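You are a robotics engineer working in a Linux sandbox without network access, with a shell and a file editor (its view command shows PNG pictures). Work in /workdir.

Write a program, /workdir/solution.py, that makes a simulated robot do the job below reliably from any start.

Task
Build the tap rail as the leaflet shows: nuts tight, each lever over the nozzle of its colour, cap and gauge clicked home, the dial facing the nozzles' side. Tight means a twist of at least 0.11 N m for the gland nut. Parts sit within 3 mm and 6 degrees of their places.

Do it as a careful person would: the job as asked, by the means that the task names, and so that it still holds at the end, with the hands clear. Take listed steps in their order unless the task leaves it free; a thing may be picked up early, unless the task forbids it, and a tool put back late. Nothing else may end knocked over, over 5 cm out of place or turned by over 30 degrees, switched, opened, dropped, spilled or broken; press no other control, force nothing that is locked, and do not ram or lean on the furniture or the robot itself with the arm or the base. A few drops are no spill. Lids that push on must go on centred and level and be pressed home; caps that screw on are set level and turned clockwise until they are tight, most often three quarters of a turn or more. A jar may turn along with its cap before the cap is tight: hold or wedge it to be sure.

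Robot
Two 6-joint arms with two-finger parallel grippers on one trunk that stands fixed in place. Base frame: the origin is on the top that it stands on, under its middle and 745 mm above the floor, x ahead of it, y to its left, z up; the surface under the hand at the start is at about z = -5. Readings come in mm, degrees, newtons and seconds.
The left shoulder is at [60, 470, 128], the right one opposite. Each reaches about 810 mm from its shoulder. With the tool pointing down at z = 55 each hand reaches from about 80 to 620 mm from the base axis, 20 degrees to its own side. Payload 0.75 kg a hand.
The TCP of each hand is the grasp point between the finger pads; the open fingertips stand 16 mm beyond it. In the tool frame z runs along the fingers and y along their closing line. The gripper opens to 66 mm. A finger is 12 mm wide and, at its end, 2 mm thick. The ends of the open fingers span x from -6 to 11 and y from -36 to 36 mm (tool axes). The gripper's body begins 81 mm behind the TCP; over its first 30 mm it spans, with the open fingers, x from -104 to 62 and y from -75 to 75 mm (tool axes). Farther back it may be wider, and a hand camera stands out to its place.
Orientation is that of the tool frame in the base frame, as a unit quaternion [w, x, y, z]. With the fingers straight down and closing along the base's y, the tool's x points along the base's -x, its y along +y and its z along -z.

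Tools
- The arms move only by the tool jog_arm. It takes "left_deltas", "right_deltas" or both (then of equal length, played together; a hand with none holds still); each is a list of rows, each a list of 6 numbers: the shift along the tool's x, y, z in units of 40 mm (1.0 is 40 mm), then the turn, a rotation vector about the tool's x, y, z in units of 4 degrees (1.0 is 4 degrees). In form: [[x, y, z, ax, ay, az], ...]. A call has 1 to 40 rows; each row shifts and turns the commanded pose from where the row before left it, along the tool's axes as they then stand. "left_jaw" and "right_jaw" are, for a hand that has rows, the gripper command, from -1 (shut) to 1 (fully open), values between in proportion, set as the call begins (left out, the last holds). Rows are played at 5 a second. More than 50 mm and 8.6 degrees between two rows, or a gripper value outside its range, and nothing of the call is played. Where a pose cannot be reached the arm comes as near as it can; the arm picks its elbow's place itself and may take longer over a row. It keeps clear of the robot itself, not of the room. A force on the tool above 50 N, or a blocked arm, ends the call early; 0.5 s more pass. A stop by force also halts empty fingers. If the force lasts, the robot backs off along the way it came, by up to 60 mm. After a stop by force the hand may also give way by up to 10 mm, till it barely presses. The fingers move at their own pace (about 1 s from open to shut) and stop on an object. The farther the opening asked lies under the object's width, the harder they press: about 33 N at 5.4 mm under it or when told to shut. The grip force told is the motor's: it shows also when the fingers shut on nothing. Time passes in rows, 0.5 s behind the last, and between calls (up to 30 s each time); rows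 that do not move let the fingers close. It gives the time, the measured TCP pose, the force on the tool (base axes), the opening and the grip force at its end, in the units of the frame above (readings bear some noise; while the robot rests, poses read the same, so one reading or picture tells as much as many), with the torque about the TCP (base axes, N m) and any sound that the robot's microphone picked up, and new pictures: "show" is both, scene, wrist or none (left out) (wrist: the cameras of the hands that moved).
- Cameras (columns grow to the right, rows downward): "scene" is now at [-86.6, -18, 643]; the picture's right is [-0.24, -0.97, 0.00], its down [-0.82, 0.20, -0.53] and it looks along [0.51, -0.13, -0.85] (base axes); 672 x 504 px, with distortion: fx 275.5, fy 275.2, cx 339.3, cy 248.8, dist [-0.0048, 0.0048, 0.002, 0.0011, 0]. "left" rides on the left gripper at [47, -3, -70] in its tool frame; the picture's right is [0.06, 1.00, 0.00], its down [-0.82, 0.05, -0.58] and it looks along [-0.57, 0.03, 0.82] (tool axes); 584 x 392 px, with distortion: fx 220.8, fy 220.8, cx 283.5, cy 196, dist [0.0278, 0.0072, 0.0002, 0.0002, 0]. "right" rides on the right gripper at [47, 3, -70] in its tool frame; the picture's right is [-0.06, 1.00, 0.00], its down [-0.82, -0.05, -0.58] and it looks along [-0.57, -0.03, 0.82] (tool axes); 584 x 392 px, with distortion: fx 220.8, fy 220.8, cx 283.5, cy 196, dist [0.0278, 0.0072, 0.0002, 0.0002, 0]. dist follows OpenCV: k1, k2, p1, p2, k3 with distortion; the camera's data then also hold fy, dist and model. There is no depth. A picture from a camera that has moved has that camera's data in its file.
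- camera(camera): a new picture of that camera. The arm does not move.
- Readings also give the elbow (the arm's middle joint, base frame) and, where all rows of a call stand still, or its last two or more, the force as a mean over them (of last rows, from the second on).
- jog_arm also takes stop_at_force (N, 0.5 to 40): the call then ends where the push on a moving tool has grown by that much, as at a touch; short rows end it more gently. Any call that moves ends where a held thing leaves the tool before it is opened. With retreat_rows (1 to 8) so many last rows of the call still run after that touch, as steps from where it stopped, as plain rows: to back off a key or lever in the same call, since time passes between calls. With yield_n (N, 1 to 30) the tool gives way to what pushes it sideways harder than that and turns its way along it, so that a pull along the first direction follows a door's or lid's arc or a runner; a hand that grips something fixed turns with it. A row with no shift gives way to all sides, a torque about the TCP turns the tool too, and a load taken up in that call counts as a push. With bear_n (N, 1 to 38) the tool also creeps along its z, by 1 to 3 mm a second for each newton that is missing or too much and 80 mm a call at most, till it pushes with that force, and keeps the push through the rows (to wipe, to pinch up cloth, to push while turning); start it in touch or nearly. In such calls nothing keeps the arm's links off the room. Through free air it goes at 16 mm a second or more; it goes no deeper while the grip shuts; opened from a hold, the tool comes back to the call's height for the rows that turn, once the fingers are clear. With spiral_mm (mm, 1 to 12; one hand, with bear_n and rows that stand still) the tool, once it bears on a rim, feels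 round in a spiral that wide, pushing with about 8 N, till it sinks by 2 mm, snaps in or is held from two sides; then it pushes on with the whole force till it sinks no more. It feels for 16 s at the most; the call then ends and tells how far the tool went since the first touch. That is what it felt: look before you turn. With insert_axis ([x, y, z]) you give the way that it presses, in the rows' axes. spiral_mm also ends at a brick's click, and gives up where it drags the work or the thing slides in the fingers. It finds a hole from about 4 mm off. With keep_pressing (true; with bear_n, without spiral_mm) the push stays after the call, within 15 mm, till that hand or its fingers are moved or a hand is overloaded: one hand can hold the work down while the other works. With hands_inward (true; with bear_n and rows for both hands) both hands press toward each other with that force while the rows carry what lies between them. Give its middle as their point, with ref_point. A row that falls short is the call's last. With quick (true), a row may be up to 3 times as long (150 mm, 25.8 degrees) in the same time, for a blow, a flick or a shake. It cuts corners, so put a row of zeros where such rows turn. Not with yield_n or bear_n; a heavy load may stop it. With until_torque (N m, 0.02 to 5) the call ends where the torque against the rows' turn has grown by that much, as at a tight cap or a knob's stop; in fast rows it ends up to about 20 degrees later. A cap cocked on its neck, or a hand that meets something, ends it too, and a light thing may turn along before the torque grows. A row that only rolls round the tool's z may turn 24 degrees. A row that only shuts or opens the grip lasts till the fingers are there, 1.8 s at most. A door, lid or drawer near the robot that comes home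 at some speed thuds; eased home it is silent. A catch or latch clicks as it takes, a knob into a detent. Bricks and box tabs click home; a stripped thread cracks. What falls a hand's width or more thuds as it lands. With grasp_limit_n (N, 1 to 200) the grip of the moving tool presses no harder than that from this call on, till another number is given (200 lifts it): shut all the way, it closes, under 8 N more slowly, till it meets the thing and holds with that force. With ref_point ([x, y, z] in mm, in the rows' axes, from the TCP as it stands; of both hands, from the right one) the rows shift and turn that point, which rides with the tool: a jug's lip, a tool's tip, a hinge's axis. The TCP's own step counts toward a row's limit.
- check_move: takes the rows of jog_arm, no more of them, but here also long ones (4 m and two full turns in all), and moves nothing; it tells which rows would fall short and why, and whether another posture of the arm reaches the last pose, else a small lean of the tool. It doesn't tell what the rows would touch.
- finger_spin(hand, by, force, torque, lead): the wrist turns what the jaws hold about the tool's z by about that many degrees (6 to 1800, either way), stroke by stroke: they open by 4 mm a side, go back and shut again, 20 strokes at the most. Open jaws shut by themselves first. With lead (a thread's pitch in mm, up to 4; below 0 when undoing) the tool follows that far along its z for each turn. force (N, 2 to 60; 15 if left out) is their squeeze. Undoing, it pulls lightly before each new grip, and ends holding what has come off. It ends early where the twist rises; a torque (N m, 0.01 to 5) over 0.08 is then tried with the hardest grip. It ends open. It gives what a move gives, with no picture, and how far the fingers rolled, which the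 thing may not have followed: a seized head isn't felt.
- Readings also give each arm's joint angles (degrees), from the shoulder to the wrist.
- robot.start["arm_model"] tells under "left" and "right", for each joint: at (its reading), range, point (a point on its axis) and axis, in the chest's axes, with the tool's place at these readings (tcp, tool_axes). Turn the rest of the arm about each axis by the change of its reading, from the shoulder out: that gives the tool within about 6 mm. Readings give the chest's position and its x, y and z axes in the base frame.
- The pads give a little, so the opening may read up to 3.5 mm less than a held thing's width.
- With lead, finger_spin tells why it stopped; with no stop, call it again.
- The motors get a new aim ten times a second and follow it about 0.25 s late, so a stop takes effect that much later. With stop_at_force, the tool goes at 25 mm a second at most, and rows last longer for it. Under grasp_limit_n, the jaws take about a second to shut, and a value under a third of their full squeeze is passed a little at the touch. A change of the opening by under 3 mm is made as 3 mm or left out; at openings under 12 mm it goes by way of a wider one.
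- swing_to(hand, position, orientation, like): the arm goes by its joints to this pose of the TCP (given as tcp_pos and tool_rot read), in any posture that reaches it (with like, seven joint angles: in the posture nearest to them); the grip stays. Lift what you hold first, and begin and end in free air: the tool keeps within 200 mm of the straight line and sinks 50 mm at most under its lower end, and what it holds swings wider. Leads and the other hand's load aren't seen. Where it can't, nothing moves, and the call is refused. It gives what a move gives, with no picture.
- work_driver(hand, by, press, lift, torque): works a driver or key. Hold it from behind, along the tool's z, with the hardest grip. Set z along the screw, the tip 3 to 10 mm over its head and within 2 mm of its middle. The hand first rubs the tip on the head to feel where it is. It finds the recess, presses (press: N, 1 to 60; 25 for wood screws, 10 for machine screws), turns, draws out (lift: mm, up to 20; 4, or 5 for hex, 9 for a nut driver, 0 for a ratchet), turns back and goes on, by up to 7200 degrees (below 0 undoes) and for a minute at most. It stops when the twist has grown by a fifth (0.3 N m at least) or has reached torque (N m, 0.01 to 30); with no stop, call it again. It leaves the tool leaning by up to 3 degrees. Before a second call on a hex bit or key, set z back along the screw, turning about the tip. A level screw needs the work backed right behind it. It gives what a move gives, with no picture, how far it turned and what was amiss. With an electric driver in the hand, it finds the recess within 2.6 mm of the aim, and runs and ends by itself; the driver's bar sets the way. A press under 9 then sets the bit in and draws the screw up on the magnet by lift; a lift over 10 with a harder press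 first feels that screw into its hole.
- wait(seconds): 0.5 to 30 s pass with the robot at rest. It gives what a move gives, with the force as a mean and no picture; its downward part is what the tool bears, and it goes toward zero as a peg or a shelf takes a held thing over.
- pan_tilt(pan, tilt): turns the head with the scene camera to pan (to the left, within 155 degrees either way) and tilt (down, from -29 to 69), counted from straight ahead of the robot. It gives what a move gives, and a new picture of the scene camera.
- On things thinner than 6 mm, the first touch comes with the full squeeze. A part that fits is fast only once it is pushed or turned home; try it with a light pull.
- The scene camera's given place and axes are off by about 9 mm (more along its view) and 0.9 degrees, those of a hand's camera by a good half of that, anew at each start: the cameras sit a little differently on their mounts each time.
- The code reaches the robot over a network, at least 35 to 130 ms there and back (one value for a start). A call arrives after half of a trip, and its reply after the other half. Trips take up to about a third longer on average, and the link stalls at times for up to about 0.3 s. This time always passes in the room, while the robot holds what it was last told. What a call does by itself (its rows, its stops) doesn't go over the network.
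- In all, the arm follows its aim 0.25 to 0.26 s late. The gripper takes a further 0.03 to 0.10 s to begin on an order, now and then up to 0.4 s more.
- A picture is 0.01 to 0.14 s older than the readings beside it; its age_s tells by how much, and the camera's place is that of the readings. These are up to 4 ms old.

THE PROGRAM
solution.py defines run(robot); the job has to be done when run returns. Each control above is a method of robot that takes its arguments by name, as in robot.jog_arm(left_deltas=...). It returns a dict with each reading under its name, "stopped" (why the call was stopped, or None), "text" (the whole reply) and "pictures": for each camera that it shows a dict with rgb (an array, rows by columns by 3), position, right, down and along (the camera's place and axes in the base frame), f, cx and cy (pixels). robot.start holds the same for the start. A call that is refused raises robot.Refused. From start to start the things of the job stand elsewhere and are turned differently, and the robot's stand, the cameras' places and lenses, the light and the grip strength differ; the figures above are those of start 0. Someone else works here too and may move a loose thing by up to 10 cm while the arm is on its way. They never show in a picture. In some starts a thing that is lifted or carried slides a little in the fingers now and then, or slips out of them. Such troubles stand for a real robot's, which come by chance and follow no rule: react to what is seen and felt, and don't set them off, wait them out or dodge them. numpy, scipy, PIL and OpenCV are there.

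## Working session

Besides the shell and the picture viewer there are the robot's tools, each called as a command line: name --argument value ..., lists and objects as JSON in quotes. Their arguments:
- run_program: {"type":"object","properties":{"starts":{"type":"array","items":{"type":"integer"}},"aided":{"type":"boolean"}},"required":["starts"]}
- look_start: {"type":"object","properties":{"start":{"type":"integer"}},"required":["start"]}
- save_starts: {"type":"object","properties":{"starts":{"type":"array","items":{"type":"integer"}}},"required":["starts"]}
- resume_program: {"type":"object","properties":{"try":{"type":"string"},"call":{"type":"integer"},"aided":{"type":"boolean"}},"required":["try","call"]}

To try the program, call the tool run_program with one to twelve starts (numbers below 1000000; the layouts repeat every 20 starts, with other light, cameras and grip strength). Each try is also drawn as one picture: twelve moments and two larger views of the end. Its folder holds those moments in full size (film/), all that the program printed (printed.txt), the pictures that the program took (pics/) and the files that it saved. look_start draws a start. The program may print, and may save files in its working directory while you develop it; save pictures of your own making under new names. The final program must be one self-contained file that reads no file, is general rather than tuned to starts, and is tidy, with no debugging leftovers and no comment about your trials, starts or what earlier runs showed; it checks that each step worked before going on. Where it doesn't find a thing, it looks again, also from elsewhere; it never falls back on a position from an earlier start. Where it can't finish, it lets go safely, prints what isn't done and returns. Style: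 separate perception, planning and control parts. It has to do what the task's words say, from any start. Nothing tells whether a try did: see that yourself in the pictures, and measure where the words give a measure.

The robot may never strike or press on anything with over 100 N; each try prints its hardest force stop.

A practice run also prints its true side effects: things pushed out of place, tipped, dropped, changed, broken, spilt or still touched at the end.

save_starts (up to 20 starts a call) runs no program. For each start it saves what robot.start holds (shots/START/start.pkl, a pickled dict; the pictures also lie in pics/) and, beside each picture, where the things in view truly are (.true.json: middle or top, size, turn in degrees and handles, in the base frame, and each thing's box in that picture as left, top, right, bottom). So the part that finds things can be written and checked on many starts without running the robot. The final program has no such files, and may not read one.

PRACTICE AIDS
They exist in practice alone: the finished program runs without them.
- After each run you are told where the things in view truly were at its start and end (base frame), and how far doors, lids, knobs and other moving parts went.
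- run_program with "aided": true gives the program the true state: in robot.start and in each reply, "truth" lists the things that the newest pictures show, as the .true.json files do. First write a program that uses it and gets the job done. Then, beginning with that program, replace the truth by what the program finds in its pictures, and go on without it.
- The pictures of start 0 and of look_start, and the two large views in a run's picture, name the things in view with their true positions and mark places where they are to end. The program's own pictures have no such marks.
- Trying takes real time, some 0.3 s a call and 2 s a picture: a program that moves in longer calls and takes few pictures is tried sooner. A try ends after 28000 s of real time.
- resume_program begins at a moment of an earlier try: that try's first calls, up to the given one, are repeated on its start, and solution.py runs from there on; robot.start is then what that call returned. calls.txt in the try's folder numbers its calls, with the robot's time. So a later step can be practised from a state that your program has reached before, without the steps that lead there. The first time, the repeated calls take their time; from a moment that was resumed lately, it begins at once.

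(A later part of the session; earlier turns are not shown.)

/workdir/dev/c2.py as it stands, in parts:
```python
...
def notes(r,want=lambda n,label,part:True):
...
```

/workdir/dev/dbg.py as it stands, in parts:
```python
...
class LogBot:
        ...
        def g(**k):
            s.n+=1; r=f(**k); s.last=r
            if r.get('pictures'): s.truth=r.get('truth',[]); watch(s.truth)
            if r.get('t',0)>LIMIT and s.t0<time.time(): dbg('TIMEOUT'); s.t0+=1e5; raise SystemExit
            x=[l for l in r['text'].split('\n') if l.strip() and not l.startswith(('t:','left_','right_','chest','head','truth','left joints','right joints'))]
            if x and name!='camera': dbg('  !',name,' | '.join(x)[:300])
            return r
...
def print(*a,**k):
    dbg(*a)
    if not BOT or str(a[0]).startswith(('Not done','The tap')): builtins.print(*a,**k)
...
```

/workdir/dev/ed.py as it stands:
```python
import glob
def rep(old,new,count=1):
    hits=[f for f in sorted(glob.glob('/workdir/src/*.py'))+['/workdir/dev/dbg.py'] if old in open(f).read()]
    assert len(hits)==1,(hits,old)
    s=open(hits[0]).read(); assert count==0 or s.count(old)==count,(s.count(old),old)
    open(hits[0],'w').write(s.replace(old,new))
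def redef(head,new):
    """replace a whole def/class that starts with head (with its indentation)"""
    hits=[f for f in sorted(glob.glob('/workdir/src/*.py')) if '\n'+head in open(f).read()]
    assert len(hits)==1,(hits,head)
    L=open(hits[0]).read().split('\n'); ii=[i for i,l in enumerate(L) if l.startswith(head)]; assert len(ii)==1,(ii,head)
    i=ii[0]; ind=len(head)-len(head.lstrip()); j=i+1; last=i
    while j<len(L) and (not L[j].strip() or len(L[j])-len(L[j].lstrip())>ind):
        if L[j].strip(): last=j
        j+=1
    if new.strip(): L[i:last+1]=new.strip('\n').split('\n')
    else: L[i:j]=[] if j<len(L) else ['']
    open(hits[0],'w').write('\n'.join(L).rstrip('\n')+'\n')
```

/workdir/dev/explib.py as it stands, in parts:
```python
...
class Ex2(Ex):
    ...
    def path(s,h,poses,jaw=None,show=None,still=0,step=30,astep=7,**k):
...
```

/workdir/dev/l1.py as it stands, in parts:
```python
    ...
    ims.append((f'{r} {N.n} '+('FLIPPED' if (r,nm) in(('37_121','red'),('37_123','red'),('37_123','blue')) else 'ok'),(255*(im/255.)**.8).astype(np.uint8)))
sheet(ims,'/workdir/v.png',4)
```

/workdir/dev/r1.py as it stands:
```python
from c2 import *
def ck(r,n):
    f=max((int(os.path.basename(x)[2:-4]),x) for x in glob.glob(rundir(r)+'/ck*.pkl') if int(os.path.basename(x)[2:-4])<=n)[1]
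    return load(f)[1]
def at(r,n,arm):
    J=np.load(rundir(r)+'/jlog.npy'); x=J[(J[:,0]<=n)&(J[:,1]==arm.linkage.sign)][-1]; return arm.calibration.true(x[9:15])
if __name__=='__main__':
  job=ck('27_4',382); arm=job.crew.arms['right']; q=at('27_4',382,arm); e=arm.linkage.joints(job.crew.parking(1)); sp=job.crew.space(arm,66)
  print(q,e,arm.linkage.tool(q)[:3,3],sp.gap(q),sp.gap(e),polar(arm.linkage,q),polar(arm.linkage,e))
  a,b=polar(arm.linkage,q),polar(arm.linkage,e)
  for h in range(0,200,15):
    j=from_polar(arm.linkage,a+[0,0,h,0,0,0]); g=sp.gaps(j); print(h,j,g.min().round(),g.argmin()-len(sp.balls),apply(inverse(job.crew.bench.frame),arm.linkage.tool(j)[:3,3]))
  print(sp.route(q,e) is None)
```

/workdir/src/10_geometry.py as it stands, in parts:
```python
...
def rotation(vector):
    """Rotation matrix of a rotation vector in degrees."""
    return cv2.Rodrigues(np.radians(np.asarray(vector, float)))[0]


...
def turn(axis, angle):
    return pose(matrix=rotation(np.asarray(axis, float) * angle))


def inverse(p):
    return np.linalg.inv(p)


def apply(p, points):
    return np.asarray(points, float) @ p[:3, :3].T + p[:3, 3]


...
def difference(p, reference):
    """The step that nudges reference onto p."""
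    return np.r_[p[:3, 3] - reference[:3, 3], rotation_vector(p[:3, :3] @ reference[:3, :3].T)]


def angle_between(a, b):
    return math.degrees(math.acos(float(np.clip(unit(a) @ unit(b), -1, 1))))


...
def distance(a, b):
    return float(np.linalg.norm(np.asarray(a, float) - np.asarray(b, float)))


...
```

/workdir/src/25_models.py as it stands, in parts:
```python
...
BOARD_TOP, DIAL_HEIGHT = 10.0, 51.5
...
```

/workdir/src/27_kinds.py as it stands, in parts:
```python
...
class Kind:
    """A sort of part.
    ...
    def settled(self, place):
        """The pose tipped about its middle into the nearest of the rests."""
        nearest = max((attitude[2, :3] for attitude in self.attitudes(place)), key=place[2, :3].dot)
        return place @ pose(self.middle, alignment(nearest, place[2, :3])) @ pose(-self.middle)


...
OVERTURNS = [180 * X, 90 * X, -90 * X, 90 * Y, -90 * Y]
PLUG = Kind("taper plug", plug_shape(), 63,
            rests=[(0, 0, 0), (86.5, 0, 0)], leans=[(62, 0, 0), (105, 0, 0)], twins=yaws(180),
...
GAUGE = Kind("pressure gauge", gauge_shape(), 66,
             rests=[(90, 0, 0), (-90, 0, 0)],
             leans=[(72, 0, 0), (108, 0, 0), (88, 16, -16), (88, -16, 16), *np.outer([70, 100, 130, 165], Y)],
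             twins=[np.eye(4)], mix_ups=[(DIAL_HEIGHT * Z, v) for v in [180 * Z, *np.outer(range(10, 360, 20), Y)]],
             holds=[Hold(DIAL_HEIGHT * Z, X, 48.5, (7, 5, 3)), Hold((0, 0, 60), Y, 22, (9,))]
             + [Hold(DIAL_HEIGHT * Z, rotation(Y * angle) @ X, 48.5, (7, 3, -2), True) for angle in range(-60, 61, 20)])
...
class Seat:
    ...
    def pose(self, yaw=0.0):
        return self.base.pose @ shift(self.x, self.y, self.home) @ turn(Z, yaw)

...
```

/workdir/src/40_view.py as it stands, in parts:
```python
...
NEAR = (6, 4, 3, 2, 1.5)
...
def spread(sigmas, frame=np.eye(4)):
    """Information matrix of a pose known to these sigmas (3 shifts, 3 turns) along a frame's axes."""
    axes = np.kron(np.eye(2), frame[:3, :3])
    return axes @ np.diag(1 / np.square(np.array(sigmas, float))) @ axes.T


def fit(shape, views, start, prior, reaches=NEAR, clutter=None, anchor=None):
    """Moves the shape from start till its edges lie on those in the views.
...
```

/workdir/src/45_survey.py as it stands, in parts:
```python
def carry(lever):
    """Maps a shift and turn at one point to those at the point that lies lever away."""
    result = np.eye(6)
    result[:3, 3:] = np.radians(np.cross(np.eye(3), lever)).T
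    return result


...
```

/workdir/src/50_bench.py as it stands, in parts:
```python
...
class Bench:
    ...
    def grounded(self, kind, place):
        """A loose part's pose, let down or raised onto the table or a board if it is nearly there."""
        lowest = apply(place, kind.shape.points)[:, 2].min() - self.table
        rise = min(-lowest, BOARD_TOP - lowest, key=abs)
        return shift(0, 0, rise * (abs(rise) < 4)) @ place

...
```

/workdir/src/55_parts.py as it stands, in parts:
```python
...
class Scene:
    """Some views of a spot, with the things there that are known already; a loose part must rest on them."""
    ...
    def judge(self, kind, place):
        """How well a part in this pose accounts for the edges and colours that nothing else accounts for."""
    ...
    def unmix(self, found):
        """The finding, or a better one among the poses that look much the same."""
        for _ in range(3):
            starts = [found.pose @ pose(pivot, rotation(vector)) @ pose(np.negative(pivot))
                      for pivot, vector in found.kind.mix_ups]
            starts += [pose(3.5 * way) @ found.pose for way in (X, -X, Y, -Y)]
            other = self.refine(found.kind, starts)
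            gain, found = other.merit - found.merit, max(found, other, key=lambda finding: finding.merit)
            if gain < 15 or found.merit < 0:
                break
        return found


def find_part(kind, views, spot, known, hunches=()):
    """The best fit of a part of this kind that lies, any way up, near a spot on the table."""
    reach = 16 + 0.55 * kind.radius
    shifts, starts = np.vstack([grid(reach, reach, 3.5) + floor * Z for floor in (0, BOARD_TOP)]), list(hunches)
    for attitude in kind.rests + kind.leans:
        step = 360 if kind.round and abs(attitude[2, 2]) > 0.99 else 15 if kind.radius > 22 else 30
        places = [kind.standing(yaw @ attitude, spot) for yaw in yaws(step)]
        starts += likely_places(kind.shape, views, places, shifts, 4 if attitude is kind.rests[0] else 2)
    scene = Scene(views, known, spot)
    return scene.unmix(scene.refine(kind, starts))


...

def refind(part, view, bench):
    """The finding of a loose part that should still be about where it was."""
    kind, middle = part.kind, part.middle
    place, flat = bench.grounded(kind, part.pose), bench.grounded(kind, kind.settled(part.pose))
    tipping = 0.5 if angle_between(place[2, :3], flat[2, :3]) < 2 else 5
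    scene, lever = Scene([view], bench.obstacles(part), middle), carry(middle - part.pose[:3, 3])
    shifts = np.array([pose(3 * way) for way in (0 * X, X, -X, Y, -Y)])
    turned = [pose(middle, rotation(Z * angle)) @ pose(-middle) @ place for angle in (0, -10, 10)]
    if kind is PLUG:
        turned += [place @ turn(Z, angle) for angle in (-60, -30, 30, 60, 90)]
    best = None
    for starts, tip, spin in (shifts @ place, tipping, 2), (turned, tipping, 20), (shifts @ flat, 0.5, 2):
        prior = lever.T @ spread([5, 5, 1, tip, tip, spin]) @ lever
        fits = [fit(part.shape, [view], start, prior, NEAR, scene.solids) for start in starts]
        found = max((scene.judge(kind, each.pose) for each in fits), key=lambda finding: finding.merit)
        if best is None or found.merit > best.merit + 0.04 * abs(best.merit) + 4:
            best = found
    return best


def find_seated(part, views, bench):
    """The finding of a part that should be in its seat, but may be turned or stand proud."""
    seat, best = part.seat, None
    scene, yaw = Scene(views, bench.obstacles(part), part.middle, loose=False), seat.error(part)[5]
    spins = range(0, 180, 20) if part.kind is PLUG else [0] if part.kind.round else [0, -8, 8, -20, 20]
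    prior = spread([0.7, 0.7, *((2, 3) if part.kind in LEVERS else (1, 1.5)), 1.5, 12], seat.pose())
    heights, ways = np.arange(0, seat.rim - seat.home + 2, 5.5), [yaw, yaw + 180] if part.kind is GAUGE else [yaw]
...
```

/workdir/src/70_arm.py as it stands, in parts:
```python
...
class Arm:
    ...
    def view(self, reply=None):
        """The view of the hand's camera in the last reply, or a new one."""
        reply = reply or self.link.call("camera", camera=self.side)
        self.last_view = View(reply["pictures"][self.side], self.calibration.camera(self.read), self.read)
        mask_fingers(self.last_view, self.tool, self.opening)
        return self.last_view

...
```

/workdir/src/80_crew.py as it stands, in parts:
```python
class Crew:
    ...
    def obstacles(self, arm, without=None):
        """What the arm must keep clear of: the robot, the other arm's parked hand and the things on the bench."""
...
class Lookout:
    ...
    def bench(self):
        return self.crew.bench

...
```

```bash
cd /workdir/dev && cat > ps.py <<'E'
import sys,glob,os,cv2,numpy as np
# ps.py rundir from to [width cols]
d=sys.argv[1]; a,b=int(sys.argv[2]),int(sys.argv[3]); W=int(sys.argv[4]) if len(sys.argv)>4 else 320; C=1600//W
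fs=[f for f in sorted(glob.glob(f'/workdir/runs/{d}/pics/*.png'),key=lambda f:int(os.path.basename(f).split('_')[0])) if a<=int(os.path.basename(f).split('_')[0])<=b]
ims=[]
for f in fs:
    im=cv2.imread(f)[20:330,110:460]; im=cv2.resize(im,(W,W*31//35),interpolation=cv2.INTER_AREA); cv2.putText(im,os.path.basename(f)[:-4],(4,14),0,.5,(0,255,255),1); ims.append(im)
print(len(ims)); ims=ims[:30]
while len(ims)%C: ims.append(ims[0]*0)
cv2.imwrite('/workdir/v.png',np.vstack([np.hstack(ims[i:i+C]) for i in range(0,len(ims),C)]))
E
python ps.py 039_start207 595 700 266; ./S 40 203 548 600 "END\| low \|press " | cut -c1-170 | head -32
```

```text
43
548 in hand blanking cap q 0.66 101 [-2.0 -0.1 1.8 -0.3 1.9 -0.1] yaw170 tilt92 T[-3.1 -0.9 2.6] yaw-92 tilt90
550 in hand blanking cap q 0.72 119 [-0.2 0.0 0.4 -0.0 0.2 -0.1] yaw-175 tilt90 T[-3.7 -1.1 3.2] yaw-52 tilt88
557 locate blanking cap q 0.50 43 [1.5 3.0 -1.3 -0.1 0.2 2.2] yaw48 tilt90 T[-4.2 -1.5 2.4] yaw-59 tilt90
557 MOVE blanking cap [218.5 368.3 17.6] left hold (0 0 9) tilts 35 55 open 38.20 to [253.1 159.3 31.8] seat cost 11.87 cpu 154
558 locate blanking cap q 0.76 95 [2.4 0.2 0.8 -0.1 0.2 -1.3] yaw39 tilt90 T[-6.5 -1.9 1.6] yaw-59 tilt90
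559   ! jog_arm left hand out of reach, approached as far as the arm can: row 4 (row 4: the arm would meet the robot's body; short by 9.0 mm and 0.0 degrees)
559 blanking cap, clicked home: a pose is out of the left arm's reach
559 SETBACK _play < _play2 < _play3 < follow < slide < reach < grasp < pick < bring < advance < do
562 MOVE blanking cap [220.8 368.7 18.4] left hold (0 0 9) tilts 35 55 open 38.20 to [253.1 159.3 31.8] seat cost 13.70 cpu 154
564 locate blanking cap q 0.69 80 [-0.3 -0.2 0.1 -0.1 0.2 -0.5] yaw35 tilt89 T[-6.2 -1.8 1.5] yaw-59 tilt90
565   ! jog_arm left hand out of reach, approached as far as the arm can: row 3 (row 3: the arm would meet the robot's body; short by 4.0 mm and 0.0 degrees)
565 blanking cap, clicked home: a pose is out of the left arm's reach
565 SETBACK _play < _play2 < _play3 < follow < slide < reach < grasp < pick < bring < advance < do
568 MOVE blanking cap [220.5 368.5 18.5] left hold (0 0 9) tilts 9 10 open 38.20 to [271.1 8.6 8.8] table cost 12.07 cpu 159
570 locate blanking cap q 0.67 72 [-0.6 0.1 -0.7 -0.1 0.1 0.5] yaw35 tilt89 T[-5.7 -1.8 2.1] yaw-59 tilt90
571 locate blanking cap q 0.74 103 [0.2 -0.2 0.2 -0.1 0.2 -0.5] yaw33 tilt89 T[-5.8 -1.7 1.9] yaw-59 tilt90
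574 reached err [-0.3 0.3 0.5 -0.0 0.3 0.2] F [-0.2 -0.6 2.3] T 0.07 w 38.10 roll -79
576 in hand blanking cap q 0.90 115 [-0.7 0.0 2.1 -0.0 -0.1 -0.3] yaw6 tilt89 T[-7.6 -2.7 1.5] yaw-61 tilt90
577 in hand blanking cap q 0.79 94 [-0.1 0.0 0.0 0.0 -0.1 -0.1] yaw-119 tilt90 T[-3.0 0.6 3.8] yaw-97 tilt91
584 locate blanking cap q 0.63 63 [-0.4 0.1 -0.9 0.0 0.1 -0.3] yaw-9 tilt90 T[-1.3 -0.7 2.0] yaw-89 tilt90
584 MOVE blanking cap [262.8 8.7 8.0] left hold (0 0 9) tilts 40 50 open 38.20 to [253.1 159.3 31.8] seat cost 9.03 cpu 160
585 locate blanking cap q 0.89 121 [0.9 -0.7 -0.9 -0.0 -0.0 0.2] yaw-9 tilt90 T[-2.2 -0.0 3.0] yaw-89 tilt90
586 locate blanking cap q 0.95 151 [-2.0 1.4 -0.3 -0.0 0.1 -0.2] yaw-4 tilt90 T[-0.2 -1.5 3.2] yaw-89 tilt90
592 reached err [0.3 -0.9 -1.9 -0.2 -0.2 -0.0] F [-0.9 0.1 0.8] T -0.13 w 37.70 roll -108
594 in hand blanking cap q 0.71 88 [0.4 -0.1 -0.3 0.1 -0.6 -0.1] yaw97 tilt90 T[-2.4 0.7 1.5] yaw-90 tilt90
596 in hand blanking cap q 0.79 105 [-0.5 0.0 1.0 -0.2 0.7 0.0] yaw64 tilt0 T[-2.0 0.5 3.9] yaw49 tilt1
597 in hand blanking cap q 0.81 108 [-0.0 0.0 -0.0 -0.0 -0.1 -0.1] yaw64 tilt0 T[-2.0 -0.5 3.8] yaw49 tilt1
597 base s 0.68 832 [0.3 -0.1 -0.5 -0.0 0.0 0.0]
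```

View /workdir/v.png

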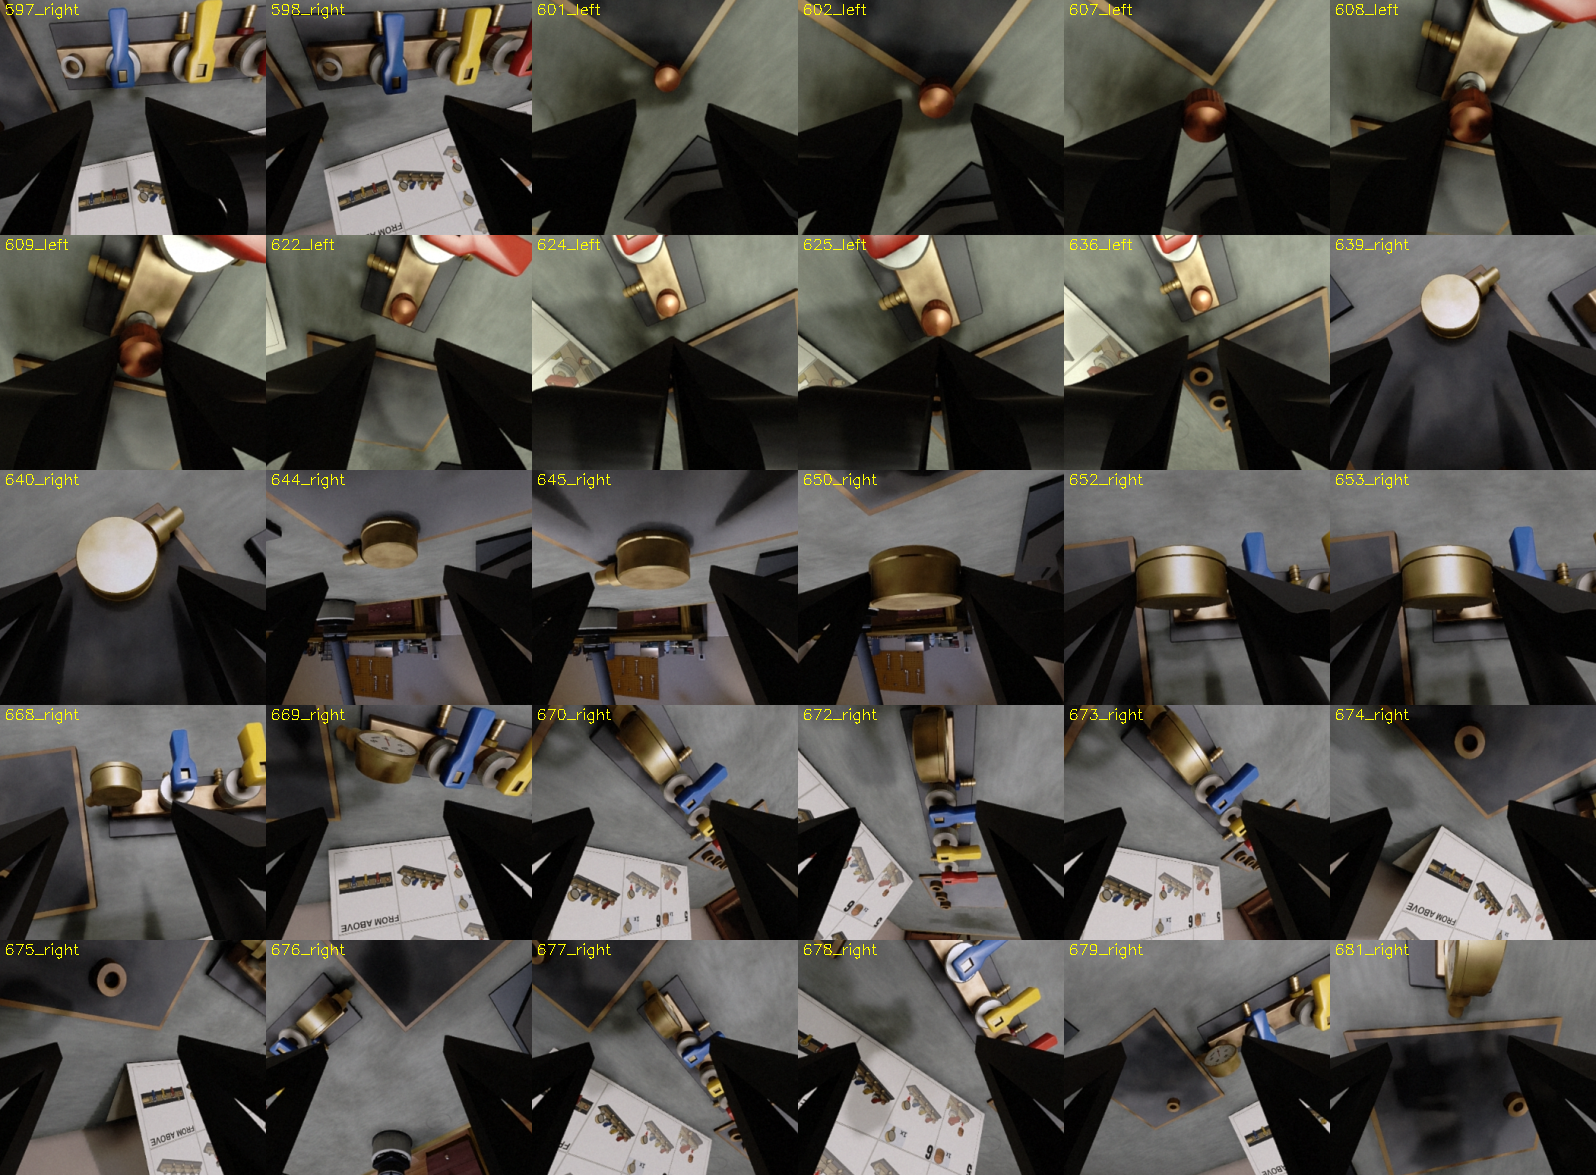

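```bash
cd /workdir/dev && grep "gauge" ../runs/040_start207/log.txt | head -12 | cut -c1-170; grep identify ../runs/040_start207/log.txt | head -4 | cut -c1-150; ls ../runs/039_start207/pics/*.png | head -28 | xargs -n1 basename | tr '\n' ' '; python ps.py 039_start207 19 32 266
```

```text
26 found pressure gauge q 0.67 397 [225.7 -236.9 14.9] yaw4 tilt92 T[6.9 -3.9 3.6] yaw2 tilt90
461 found pressure gauge q 0.82 102 [231.9 -240.3 14.0] yaw2 tilt94 T[2.0 -0.6 6.3] yaw2 tilt90
572 ===== pressure gauge, clicked home real 1224 cpu 169 sim 1127.0
572 MOVE pressure gauge [233.2 -289.5 11.3] right hold [0.0 0.0 51.5] tilts 49 45 open 56.50 to [312.4 -185.5 22.1] seat cost 13.83 cpu 169
576 locate pressure gauge q 0.75 176 [-0.6 2.6 -4.1 -4.2 -1.5 -0.1] yaw2 tilt90 T[2.7 -3.0 7.6] yaw2 tilt90
577 locate pressure gauge q 0.62 139 [-0.5 -0.1 -1.2 -1.3 -0.1 0.5] yaw2 tilt89 T[2.9 -3.0 8.0] yaw2 tilt90
582 in hand pressure gauge q 0.64 150 [1.1 0.0 -0.7 0.2 1.9 0.7] yaw2 tilt91 T[2.9 -1.8 5.6] yaw3 tilt90
583 in hand pressure gauge q 0.93 284 [-0.8 -0.2 0.6 0.1 -2.1 -0.5] yaw-98 tilt2 T[3.2 0.5 4.9] yaw-97 tilt1
584 in hand pressure gauge q 0.92 276 [-0.1 -0.0 -0.0 -0.2 -0.2 -0.3] yaw-98 tilt1 T[3.3 0.6 5.3] yaw-98 tilt1
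594 inspect pressure gauge q 0.89 232 [1.1 -0.6 1.2 0.9 0.1 -0.9] yaw-98 tilt0 T[2.2 1.7 4.1] yaw-97 tilt0
594 sits pressure gauge [-0.0 -0.4 -0.4 -0.1 -0.2 -0.3]
596 locate pressure gauge q 0.85 303 [1.7 -0.0 -0.6 0.1 -1.2 0.0] yaw-98 tilt1 T[0.7 -0.3 4.7] yaw-97 tilt0
24 identify [353.5 -419.8 -7.5] ((tap 0.19 -65) (gla 0.20 -51) (red 0.79 325) (bla 0.29 -3) (pre -0.17 -196)) MEM peak 216 now 191
26 identify [236.3 -249.8 -7.5] ((tap 0.26 -19) (gla 0.49 10) (yel -0.00 -41) (bla 0.15 -20) (pre 0.67 397))
27 identify [392.0 -270.4 -7.5] ((tap 0.27 -22) (gla 0.21 -60) (blu 0.77 356) (bla 0.17 -42) (pre -0.32 -278)) MEM peak 232 now 212
28 identify [437.7 -409.2 -7.5] ((tap 0.34 25) (gla 0.12 -103) (yel 0.86 402) (bla 0.10 -66) (pre 0.09 -197))
000_left.png 000_right.png 000_scene.png 006_scene.png 007_right.png 008_right.png 011_right.png 012_right.png 014_right.png 015_right.png 017_right.png 018_right.png 020_right.png 022_right.png 024_right.png 025_right.png 027_right.png 028_right.png 030_right.png 031_right.png 033_right.png 036_right.png 037_right.png 039_right.png 041_left.png 043_left.png 047_left.png 048_left.png 8
```

View /workdir/v.png

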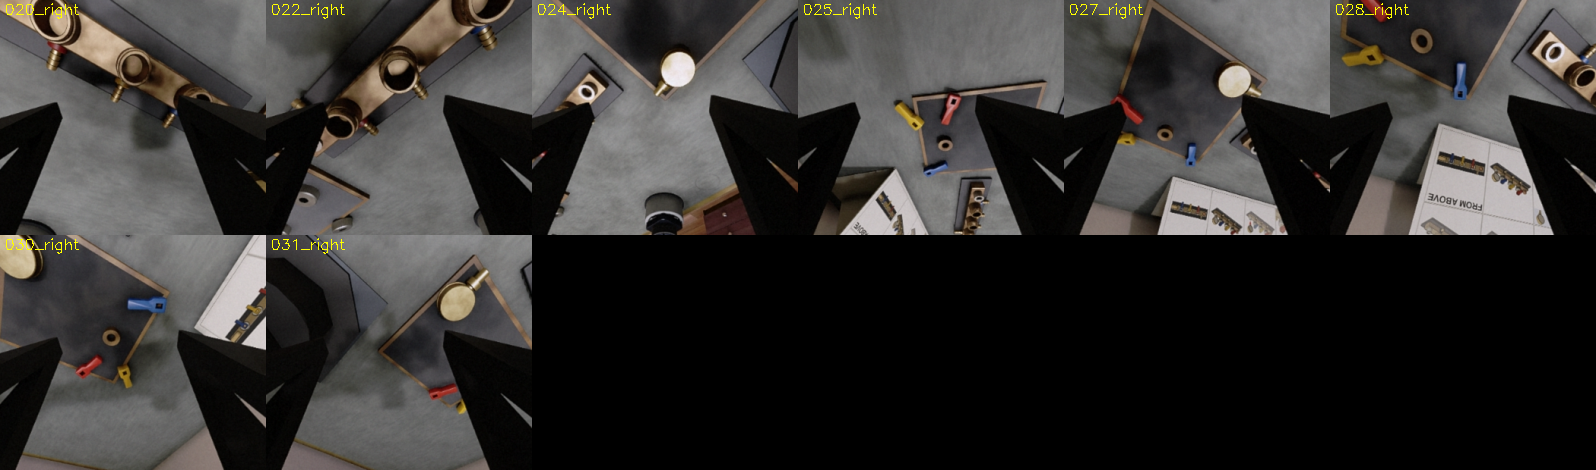

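```bash
cd /workdir/dev && cat > e1.py <<'E'
from ed import *
rep('''def find_part(kind, views, spot, known, hunches=()):''','''def find_part(kind, views, spot, known):''')
rep('''for floor in (0, BOARD_TOP)]), list(hunches)''','''for floor in (0, BOARD_TOP)]), []''')
rep('''        turned += [place @ turn(Z, angle) for angle in (-60, -30, 30, 60, 90)]
''','''        turned += [place @ turn(Z, angle) for angle in (-60, -30, 30, 60, 90)]
    if kind is GAUGE:
        turned += [place @ turn_about(DIAL_HEIGHT * Z, angle * Y) for angle in range(20, 350, 20)]
''')
rep('''def inverse(p):''','''def turn_about(pivot, vector):
    """The turn by a rotation vector that leaves a point where it is."""
    return pose(pivot, rotation(vector)) @ pose(np.negative(pivot))


def inverse(p):''')
rep('''            starts = [found.pose @ pose(pivot, rotation(vector)) @ pose(np.negative(pivot))
                      for pivot, vector in found.kind.mix_ups]
''','''            starts = [found.pose @ turn_about(*mix_up) for mix_up in found.kind.mix_ups]
''')
rep('''[pose(middle, rotation(Z * angle)) @ pose(-middle) @ place for angle in (0, -10, 10)]''','''[turn_about(middle, angle * Z) @ place for angle in (0, -10, 10)]''')
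rep('''    scene, lever = Scene([view], bench.obstacles(part), middle), carry(middle - part.pose[:3, 3])
''','''    scene = Scene([view], bench.obstacles(part), middle)
''')
rep('''        prior = lever.T @ spread([5, 5, 1, tip, tip, spin]) @ lever
        fits = [fit(part.shape, [view], start, prior, NEAR, scene.solids) for start in starts]
        found = max((scene.judge(kind''','''        levers, prior = [carry(middle - start[:3, 3]) for start in starts], spread([5, 5, 1, tip, tip, spin])
        fits = [fit(part.shape, [view], start, lever.T @ prior @ lever, NEAR, scene.solids)
                for start, lever in zip(starts, levers)]
        found = max((scene.judge(kind''')
E
PYTHONPATH=. python3 e1.py; cat > q3.py <<'E'
from r1 import *
rng=np.random.default_rng(0); out=[]
for d in sorted(glob.glob('/workdir/runs/03[5-8]_start*')+glob.glob('/workdir/runs/040_start*')):
    r=os.path.basename(d).replace('start','')
    for N in notes(r,lambda n,l,p:l=='locate' and p.kind.name=='pressure gauge' and p.seat is None):
        b=ck(r,N.n).crew.bench; p=N.part; b.parts=[q for q in b.parts if q.kind is not GAUGE]+[p]
        f=refind(p,N.view,b); a=angle_between(f.pose[:3,2],N.pose[:3,2])
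        p.pose=p.pose@turn_about(DIAL_HEIGHT*Z,rng.uniform(30,330)*Y); g=refind(p,N.view,b); c=angle_between(g.pose[:3,2],N.pose[:3,2])
        e=apply(inverse(N.pose),N.view.eye)-DIAL_HEIGHT*Z
        out.append((a,c))
        if a>5 or c>8: print(r,N.n,f'view {angle_between(e,Z):.0f} stay {a:.0f} q{f.quality:.2f} {f.merit:.0f}  recover {c:.0f} q{g.quality:.2f} {g.merit:.0f}')
out=np.array(out); print(len(out),(out[:,0]>5).sum(),(out[:,1]>8).sum())
E
timeout 560 python q3.py | tail -50
```

```text
036_121 893 view 112 stay 0 q0.28 -11  recover 50 q0.13 -80
036_121 907 view 63 stay 0 q0.36 27  recover 128 q0.19 -51
036_121 908 view 67 stay 0 q0.22 -37  recover 108 q0.06 -93
036_123 668 view 72 stay 1 q0.54 105  recover 65 q0.41 54
036_123 669 view 70 stay 0 q0.50 92  recover 101 q0.53 85
036_123 737 view 123 stay 0 q0.19 -59  recover 115 q0.08 -92
036_123 820 view 63 stay 3 q0.24 -28  recover 111 q0.07 -98
036_124 594 view 74 stay 0 q0.31 6  recover 72 q0.22 -31
036_124 610 view 64 stay 14 q0.33 13  recover 10 q0.26 -19
036_124 622 view 63 stay 0 q0.36 24  recover 10 q0.29 -5
036_125 593 view 76 stay 0 q0.80 198  recover 9 q0.65 140
036_131 1138 view 71 stay 0 q0.63 134  recover 9 q0.55 104
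036_131 1157 view 40 stay 1 q0.68 155  recover 50 q0.57 119
036_131 1158 view 30 stay 2 q0.78 217  recover 122 q0.51 120
036_132 682 view 75 stay 0 q0.86 227  recover 10 q0.73 180
036_132 683 view 69 stay 0 q0.92 278  recover 51 q0.66 164
036_132 702 view 114 stay 0 q0.78 237  recover 72 q0.50 102
036_138 576 view 76 stay 0 q0.90 238  recover 99 q0.60 131
036_138 595 view 60 stay 1 q0.79 227  recover 8 q0.63 150
037_123 753 view 94 stay 1 q0.58 112  recover 8 q0.29 -4
037_123 754 view 111 stay 0 q0.67 177  recover 116 q0.49 79
037_123 772 view 72 stay 0 q0.68 170  recover 114 q0.46 62
037_124 734 view 68 stay 0 q0.96 290  recover 52 q0.72 191
037_145 682 view 101 stay 0 q0.81 212  recover 37 q0.58 121
037_145 733 view 106 stay 0 q0.87 346  recover 50 q0.60 178
037_145 734 view 114 stay 0 q0.81 342  recover 117 q0.68 245
037_158 1923 view 71 stay 0 q0.91 255  recover 9 q0.79 203
037_158 1946 view 114 stay 0 q0.79 319  recover 126 q0.73 263
038_124 987 view 107 stay 0 q0.89 265  recover 8 q0.68 172
038_124 1001 view 106 stay 0 q0.76 203  recover 75 q0.53 103
038_124 1023 view 70 stay 0 q0.74 189  recover 123 q0.59 105
038_140 860 view 123 stay 0 q0.75 334  recover 122 q0.67 242
038_140 874 view 117 stay 0 q0.52 147  recover 134 q0.42 66
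038_147 656 view 57 stay 109 q-0.09 -185  recover 109 q-0.09 -186
038_147 667 view 52 stay 0 q0.74 208  recover 9 q0.60 142
038_147 668 view 57 stay 0 q0.71 205  recover 9 q0.56 130
038_150 647 view 60 stay 0 q0.91 273  recover 14 q0.75 203
040_203 625 view 111 stay 8 q0.34 20  recover 124 q0.46 69
040_203 642 view 66 stay 0 q0.82 232  recover 9 q0.65 160
040_203 643 view 77 stay 0 q0.78 209  recover 11 q0.57 111
040_209 527 view 102 stay 0 q0.86 221  recover 133 q0.60 120
040_209 528 view 110 stay 0 q0.89 264  recover 115 q0.74 183
040_209 541 view 106 stay 0 q0.77 204  recover 10 q0.54 108
040_209 543 view 109 stay 0 q0.86 254  recover 74 q0.60 149
040_209 564 view 61 stay 0 q0.87 237  recover 9 q0.70 167
040_211 551 view 72 stay 0 q0.75 185  recover 10 q0.63 136
040_212 535 view 74 stay 0 q0.78 197  recover 8 q0.67 153
040_212 554 view 107 stay 0 q0.83 247  recover 148 q0.57 114
040_212 571 view 60 stay 0 q0.86 276  recover 127 q0.71 186
193 3 64
```

```bash
cd /workdir/dev && cat > e1.py <<'E'
from ed import *
redef('def refind(','''
def refind(part, view, bench):
    """The finding of a loose part that should still be about where it was."""
    kind, middle = part.kind, part.middle
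    place, flat = bench.grounded(kind, part.pose), bench.grounded(kind, kind.settled(part.pose))
    tipping = 0.5 if angle_between(place[2, :3], flat[2, :3]) < 2 else 5
    scene = Scene([view], bench.obstacles(part), middle)

    def improved(best, starts, tip, spin):
        levers, prior = [carry(middle - start[:3, 3]) for start in starts], spread([5, 5, 1, tip, tip, spin])
        fits = [fit(part.shape, [view], start, lever.T @ prior @ lever, NEAR, scene.solids)
                for start, lever in zip(starts, levers)]
        found = max((scene.judge(kind, each.pose) for each in fits), key=lambda finding: finding.merit)
        return found if best is None or found.merit > best.merit + 0.04 * abs(best.merit) + 4 else best

    shifts = np.array([pose(3 * way) for way in (0 * X, X, -X, Y, -Y)])
    turned = [turn_about(middle, angle * Z) @ place for angle in (0, -10, 10)]
    if kind is PLUG:
        turned += [place @ turn(Z, angle) for angle in (-60, -30, 30, 60, 90)]
    best = None
    for trial in (shifts @ place, tipping, 2), (turned, tipping, 20), (shifts @ flat, 0.5, 2):
        best = improved(best, *trial)
    if kind is GAUGE:
        best = improved(best, [best.pose @ turn_about(*swing) for swing in STEM_SWINGS], 2, 20)
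    return best
''')
rep('''mix_ups=[(DIAL_HEIGHT * Z, v) for v in [180 * Z, *np.outer(range(10, 360, 20), Y)]],''','''mix_ups=[(DIAL_HEIGHT * Z, 180 * Z), *STEM_SWINGS],''')
rep('''PLUG = Kind("taper plug"''','''STEM_SWINGS = [(DIAL_HEIGHT * Z, angle * Y) for angle in range(9, 360, 9)]
PLUG = Kind("taper plug"''')
E
PYTHONPATH=. python3 e1.py; time timeout 570 python q3.py | tail -40
```

```text
036_121 837 view 35 stay 21 q0.58 162  recover 1 q0.58 154
036_121 839 view 35 stay 1 q0.64 118  recover 10 q0.54 92
036_121 893 view 112 stay 0 q0.28 -11  recover 170 q0.15 -64
036_121 908 view 67 stay 0 q0.22 -37  recover 108 q0.21 -36
036_121 919 view 26 stay 4 q0.46 66  recover 12 q0.45 61
036_121 920 view 27 stay 19 q0.41 47  recover 27 q0.33 15
036_123 668 view 72 stay 1 q0.54 105  recover 11 q0.65 162
036_123 669 view 70 stay 0 q0.50 92  recover 108 q0.62 115
036_123 736 view 115 stay 1 q0.32 8  recover 137 q0.15 -60
036_124 594 view 74 stay 0 q0.31 6  recover 73 q0.24 -21
036_124 610 view 64 stay 14 q0.33 13  recover 14 q0.29 -3
037_123 753 view 94 stay 1 q0.58 112  recover 11 q0.51 97
038_147 656 view 57 stay 109 q-0.08 -182  recover 79 q-0.05 -169
193 4 12
real	2m55.949s
user	2m52.760s
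sys	0m0.654s
```

```bash
cd /workdir/dev && cat > q4.py <<'E'
from r1 import *
out=collections.defaultdict(list)
ds=sorted(glob.glob('/workdir/runs/03[578]_start*')+glob.glob('/workdir/runs/040_start*'))[int(sys.argv[1])::2]
for d in ds:
    r=os.path.basename(d).replace('start','')
    for N in notes(r,lambda n,l,p:l=='locate' and p.kind.name!='pressure gauge' and p.seat is None):
        b=ck(r,N.n).crew.bench; p=N.part; k=p.kind
        b.parts=[q for q in b.parts if distance(q.middle,p.middle)>15 or q.kind is not k]+[p]
        sc=Scene([N.view],b.obstacles(p),p.middle); f=sc.judge(k,N.pose)
        if f.quality<.42: continue
        gs=[]
        for m in k.mix_ups:
            if np.linalg.norm(m[1])<89 or (k is PLUG and m[1][2]): continue
            s=k.settled(N.pose@turn_about(*m)) if angle_between(N.pose[2,:3],k.settled(N.pose)[2,:3])<4 else N.pose@turn_about(*m)
            g=max((sc.judge(k,fit(k.shape,[N.view],pose(2*w)@b.grounded(k,s),spread([5,5,1,2,2,10]),NEAR,sc.solids).pose) for w in (0*X,X,-X,Y,-Y)),key=lambda g:g.merit); gs.append((g.merit,g.quality,tuple(m[1])))
        g=max(gs); out[k.name.split()[-1]].append((f.merit,g[0]))
        if g[0]>f.merit*1.04+4: print(r,N.n,k.name,f'{f.merit:.0f} q{f.quality:.2f} -> {g[0]:.0f} q{g[1]:.2f}',np.array(g[2]))
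for k,v in out.items():
    v=np.array(v); print(k,len(v),'would recover',(v[:,0]>1.2*v[:,1]+15).mean().round(2),'false',(v[:,1]>1.2*v[:,0]+15).sum())
E
(timeout 570 python q4.py 0 > o0.txt 2>&1 & timeout 570 python q4.py 1 > o1.txt 2>&1; wait); cat o0.txt o1.txt | tail -60
```

```text
038_124 697 blanking cap 49 q0.54 -> 58 q0.68 [ 0. 90.  0.]
038_124 698 blanking cap 39 q0.47 -> 72 q0.70 [ 0. 90.  0.]
plug 118 would recover 1.0 false 0
nut 100 would recover 0.95 false 0
lever 127 would recover 0.91 false 0
cap 61 would recover 0.74 false 1
037_158 1604 gland nut 45 q0.44 -> 110 q0.65 [180.   0.   0.]
plug 113 would recover 1.0 false 0
nut 124 would recover 0.94 false 1
lever 102 would recover 1.0 false 0
cap 33 would recover 0.91 false 0
```

```bash
cd /workdir/dev && cat > e1.py <<'E'
from ed import *
rep('''    if kind is GAUGE:
        best = improved(best, [best.pose @ turn_about(*swing) for swing in STEM_SWINGS], 2, 20)
    return best
''','''    other = improved(None, [bench.grounded(kind, best.pose @ turn_about(*mix_up)) for mix_up in kind.mix_ups], 2, 20)
    return other if other.merit > 1.08 * max(best.merit, 0) + 12 else best
''')
rep('''STEM_SWINGS = [(DIAL_HEIGHT * Z, angle * Y) for angle in range(9, 360, 9)]
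''','')
rep('''mix_ups=[(DIAL_HEIGHT * Z, 180 * Z), *STEM_SWINGS],''','''mix_ups=[(DIAL_HEIGHT * Z, v) for v in [180 * Z, *np.outer(range(9, 360, 9), Y)]],''')
E
PYTHONPATH=. python3 e1.py; cat > q4.py <<'E'
from r1 import *
out=collections.defaultdict(list); rng=np.random.default_rng(1)
ds=sorted(glob.glob('/workdir/runs/03[578]_start*')+glob.glob('/workdir/runs/040_start*'))[int(sys.argv[1])::2]
def off(k,A,B):
    if k.round: return angle_between(A[:3,2],B[:3,2])
    return min(np.linalg.norm(difference(A@t,B)[3:]) for t in k.twins)
for d in ds:
    r=os.path.basename(d).replace('start','')
    for N in notes(r,lambda n,l,p:l=='locate' and p.seat is None):
        b=ck(r,N.n).crew.bench; p=N.part; k=p.kind
        b.parts=[q for q in b.parts if distance(q.middle,p.middle)>15 or q.kind is not k]+[p]
        sc=Scene([N.view],b.obstacles(p),p.middle); f=sc.judge(k,N.pose)
        g=refind(p,N.view,b); a=off(k,g.pose,N.pose)
        if (a>8 and g.quality>.42) or (f.quality>.42)!=(g.quality>.42): print(r,N.n,k.name,f'{f.merit:.0f} q{f.quality:.2f} -> {g.merit:.0f} q{g.quality:.2f} by {a:.0f}',flush=True)
        if f.quality<.42: continue
        ms=[m for m in k.mix_ups if np.linalg.norm(m[1])>=45 and not(k is PLUG and m[1][2])]
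        p.pose=b.grounded(k,p.pose@turn_about(*ms[rng.integers(len(ms))])); h=refind(p,N.view,b)
        out[k.name.split()[-1]].append((off(k,h.pose,N.pose)<9,h.quality<.42))
for k,v in out.items():
    v=np.array(v); print(k,len(v),'recovered',v[:,0].mean().round(2),'recovered or lost',v.any(1).mean().round(2))
E
(timeout 570 python q4.py 0 > o0.txt 2>&1 & timeout 570 python q4.py 1 > o1.txt 2>&1; wait); cat o0.txt o1.txt | tail -50
```

```text
035_103 636 pressure gauge 100 q0.55 -> 101 q0.55 by 11
037_121 622 blanking cap -11 q0.25 -> 59 q0.59 by 10
037_152 719 pressure gauge 109 q0.54 -> 174 q0.58 by 179
038_124 698 blanking cap 39 q0.47 -> 72 q0.70 by 93
038_147 539 blue lever -11 q0.26 -> 91 q0.53 by 18
040_203 625 pressure gauge 21 q0.34 -> 63 q0.44 by 28
040_209 542 pressure gauge 155 q0.65 -> 231 q0.67 by 178
plug 118 recovered 0.82 recovered or lost 0.94
nut 100 recovered 0.96 recovered or lost 0.97
lever 127 recovered 0.77 recovered or lost 0.83
cap 61 recovered 0.8 recovered or lost 0.84
gauge 61 recovered 1.0 recovered or lost 1.0
035_107 464 yellow lever 43 q0.41 -> 120 q0.61 by 24
037_158 1604 gland nut 45 q0.44 -> 124 q0.70 by 9
plug 113 recovered 0.83 recovered or lost 0.95
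nut 124 recovered 0.94 recovered or lost 0.94
lever 102 recovered 0.75 recovered or lost 0.79
cap 33 recovered 0.82 recovered or lost 0.91
gauge 55 recovered 0.98 recovered or lost 0.98
```

```bash
cd /workdir/dev && cat > e1.py <<'E'
from ed import *
rep('''    return other if other.merit > 1.08 * max(best.merit, 0) + 12 else best
''','''    overturned = angle_between(other.pose[2, :3], best.pose[2, :3]) > 45
    convincing = other.quality > max(0.55, overturned * (best.quality + 0.12))
    return other if convincing and other.merit > 1.08 * best.merit + 12 else best
''')
E
PYTHONPATH=. python3 e1.py; ./S 40 203 20 660 | grep gauge | cut -c1-170 | head -8;  ./S 40 203 118 142 | cut -c1-170; ./S 40 211 98 112 | cut -c1-170; ./S 40 211 505 520 "END\|CHANGED" | cut -c1-150
```

```text
25 found pressure gauge q 0.66 305 [215.0 -162.3 9.1] yaw164 tilt86 T[6.3 -4.7 3.4] yaw164 tilt84
621 ===== pressure gauge, clicked home real 1288 cpu 162 sim 1150.8
621 MOVE pressure gauge [227.2 -114.7 13.9] right hold [0.0 0.0 51.5] tilts 14 0 open 56.50 to [143.0 -222.4 9.1] table cost 18.10 cpu 170
625 locate pressure gauge q 0.34 21 [3.1 -2.0 -0.7 -0.5 13.7 -1.9] yaw163 tilt90 T[1.7 -2.4 6.9] yaw164 tilt84
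625 pressure gauge, clicked home: the pressure gauge is no longer where it was
629 check seat pressure gauge (0.02 -0.12 -0.30 -0.23 -0.13 0.05 0.03 0.05)
633 check seat pressure gauge (-0.02 0.04 0.07 0.06 -0.19 -0.29 -0.28 -0.01)
641 found pressure gauge q 0.49 195 [220.6 -165.6 7.6] yaw164 tilt83 T[0.6 -1.2 3.1] yaw164 tilt84
122 hop 0 0.46
125 base s 0.70 1643 [0.4 0.2 -0.8 -0.2 0.1 0.2]
125 inspect taper plug q 0.89 113 [-0.2 0.9 -0.4 -0.3 1.5 74.3] yaw33 tilt1 T[-1.4 0.8 1.5] yaw-143 tilt0
125 sits taper plug [0.1 -0.3 0.2 -1.0 0.7 74.3]
126 locate taper plug q 0.99 103 [0.3 0.4 -0.3 1.5 -1.0 2.1] yaw35 tilt1 T[-0.2 1.5 1.8] yaw-143 tilt0
127 locate taper plug q 0.79 105 [0.4 -0.2 0.0 -1.9 -0.9 177.3] yaw-147 tilt1 T[-0.5 1.6 1.8] yaw-143 tilt0
132 reached err [0.2 0.7 -5.0 0.6 -0.3 0.0] F [3.8 -5.2 0.9] T 0.01 w 27.90 roll -76
133 gripped err [-0.1 -0.1 -5.1 0.5 -0.4 -0.7] F [0.1 -2.0 0.3] T -0.08 w 26.70 roll -75
136 plug of the blue tap: the taper plug didn't come between the fingers as planned
136 SETBACK grasp < align < settle < advance < do
138 inspect taper plug q 0.82 81 [-0.2 -0.3 0.0 1.6 0.1 -172.2] yaw40 tilt0 T[-0.9 2.0 1.7] yaw-143 tilt0
138 sits taper plug [0.5 -0.1 -0.0 0.2 -0.1 81.6]
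139 locate taper plug q 0.90 102 [-0.1 0.1 -0.1 -0.1 -0.1 -2.7] yaw38 tilt0 T[-0.9 1.9 1.8] yaw-143 tilt0
140 base s 0.69 939 [0.1 -0.2 -1.5 -0.4 -0.1 0.0]
140 locate taper plug q 0.75 113 [-0.0 0.1 -0.1 0.6 0.3 -1.6] yaw36 tilt1 T[-1.1 2.3 1.9] yaw-143 tilt0
100 inspect taper plug q 0.79 71 [0.2 -0.4 -0.0 0.7 0.4 -167.4] yaw142 tilt1 T[1.4 -1.5 2.1] yaw-52 tilt0
100 sits taper plug [-0.5 -0.0 -0.1 -0.6 0.1 12.2]
101 locate taper plug q 0.85 75 [0.1 0.1 0.1 -2.2 -1.3 168.3] yaw-50 tilt1 T[1.6 -1.5 2.0] yaw-52 tilt0
102 locate taper plug q 0.74 96 [-0.3 -0.2 0.5 -0.6 0.9 -10.3] yaw-60 tilt0 T[1.1 -1.6 1.5] yaw-52 tilt0
106 reached err [-0.4 0.8 -5.4 0.3 0.0 0.1] F [1.7 -5.3 2.7] T -0.02 w 28.00 roll -40
107 gripped err [-0.6 0.4 -6.0 0.2 -0.1 0.1] F [0.4 -1.5 2.9] T -0.01 w 26.90 roll -40
110 plug of the yellow tap: the taper plug didn't come between the fingers as planned
110 SETBACK grasp < align < settle < advance < do
112 inspect taper plug q 0.82 115 [0.2 -0.2 -0.1 0.5 -0.7 -172.7] yaw127 tilt0 T[1.2 -1.3 1.6] yaw-52 tilt0
112 sits taper plug [-0.8 0.3 0.4 -0.0 0.4 -2.4]
112 ===== plug of the blue tap real 453 cpu 116 sim 323.4
112 MOVE taper plug [391.2 282.8 24.9] left hold (0 0 36) tilts 0 0 open 28 to [227.7 24.9 26.5] seat cost 0.22 cpu 117
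505    low 13 [0.8 -0.2 13.8] Fz 0
506    low 13 [0.6 -0.3 13.8] Fz -2
507    low 13 [-1.1 -0.7 13.2] Fz 0
508    low 13 [-0.8 1.8 13.2] Fz -3
509    low 13 [0.6 0.7 14.9] Fz -3
510    low 10 [0.6 -2.1 16.4] Fz 2
511    low 7 [-0.1 -0.3 7.8] Fz 1
512    low 4 [0.3 -0.6 7.6] Fz 5
513    low 1 [1.7 -1.4 4.2] Fz 3
514    low -2 [1.4 -0.3 -0.3] Fz 3
514 hop 0 -0.35
517 inspect blanking cap q 0.84 85 [-1.2 0.6 0.2 -0.3 1.6 -165.1] yaw129 tilt1 T[1.6 -1.8 4.1] yaw-81 tilt0
517 sits blanking cap [-0.1 -0.2 -1.0 0.1 -1.3 -0.2]
```

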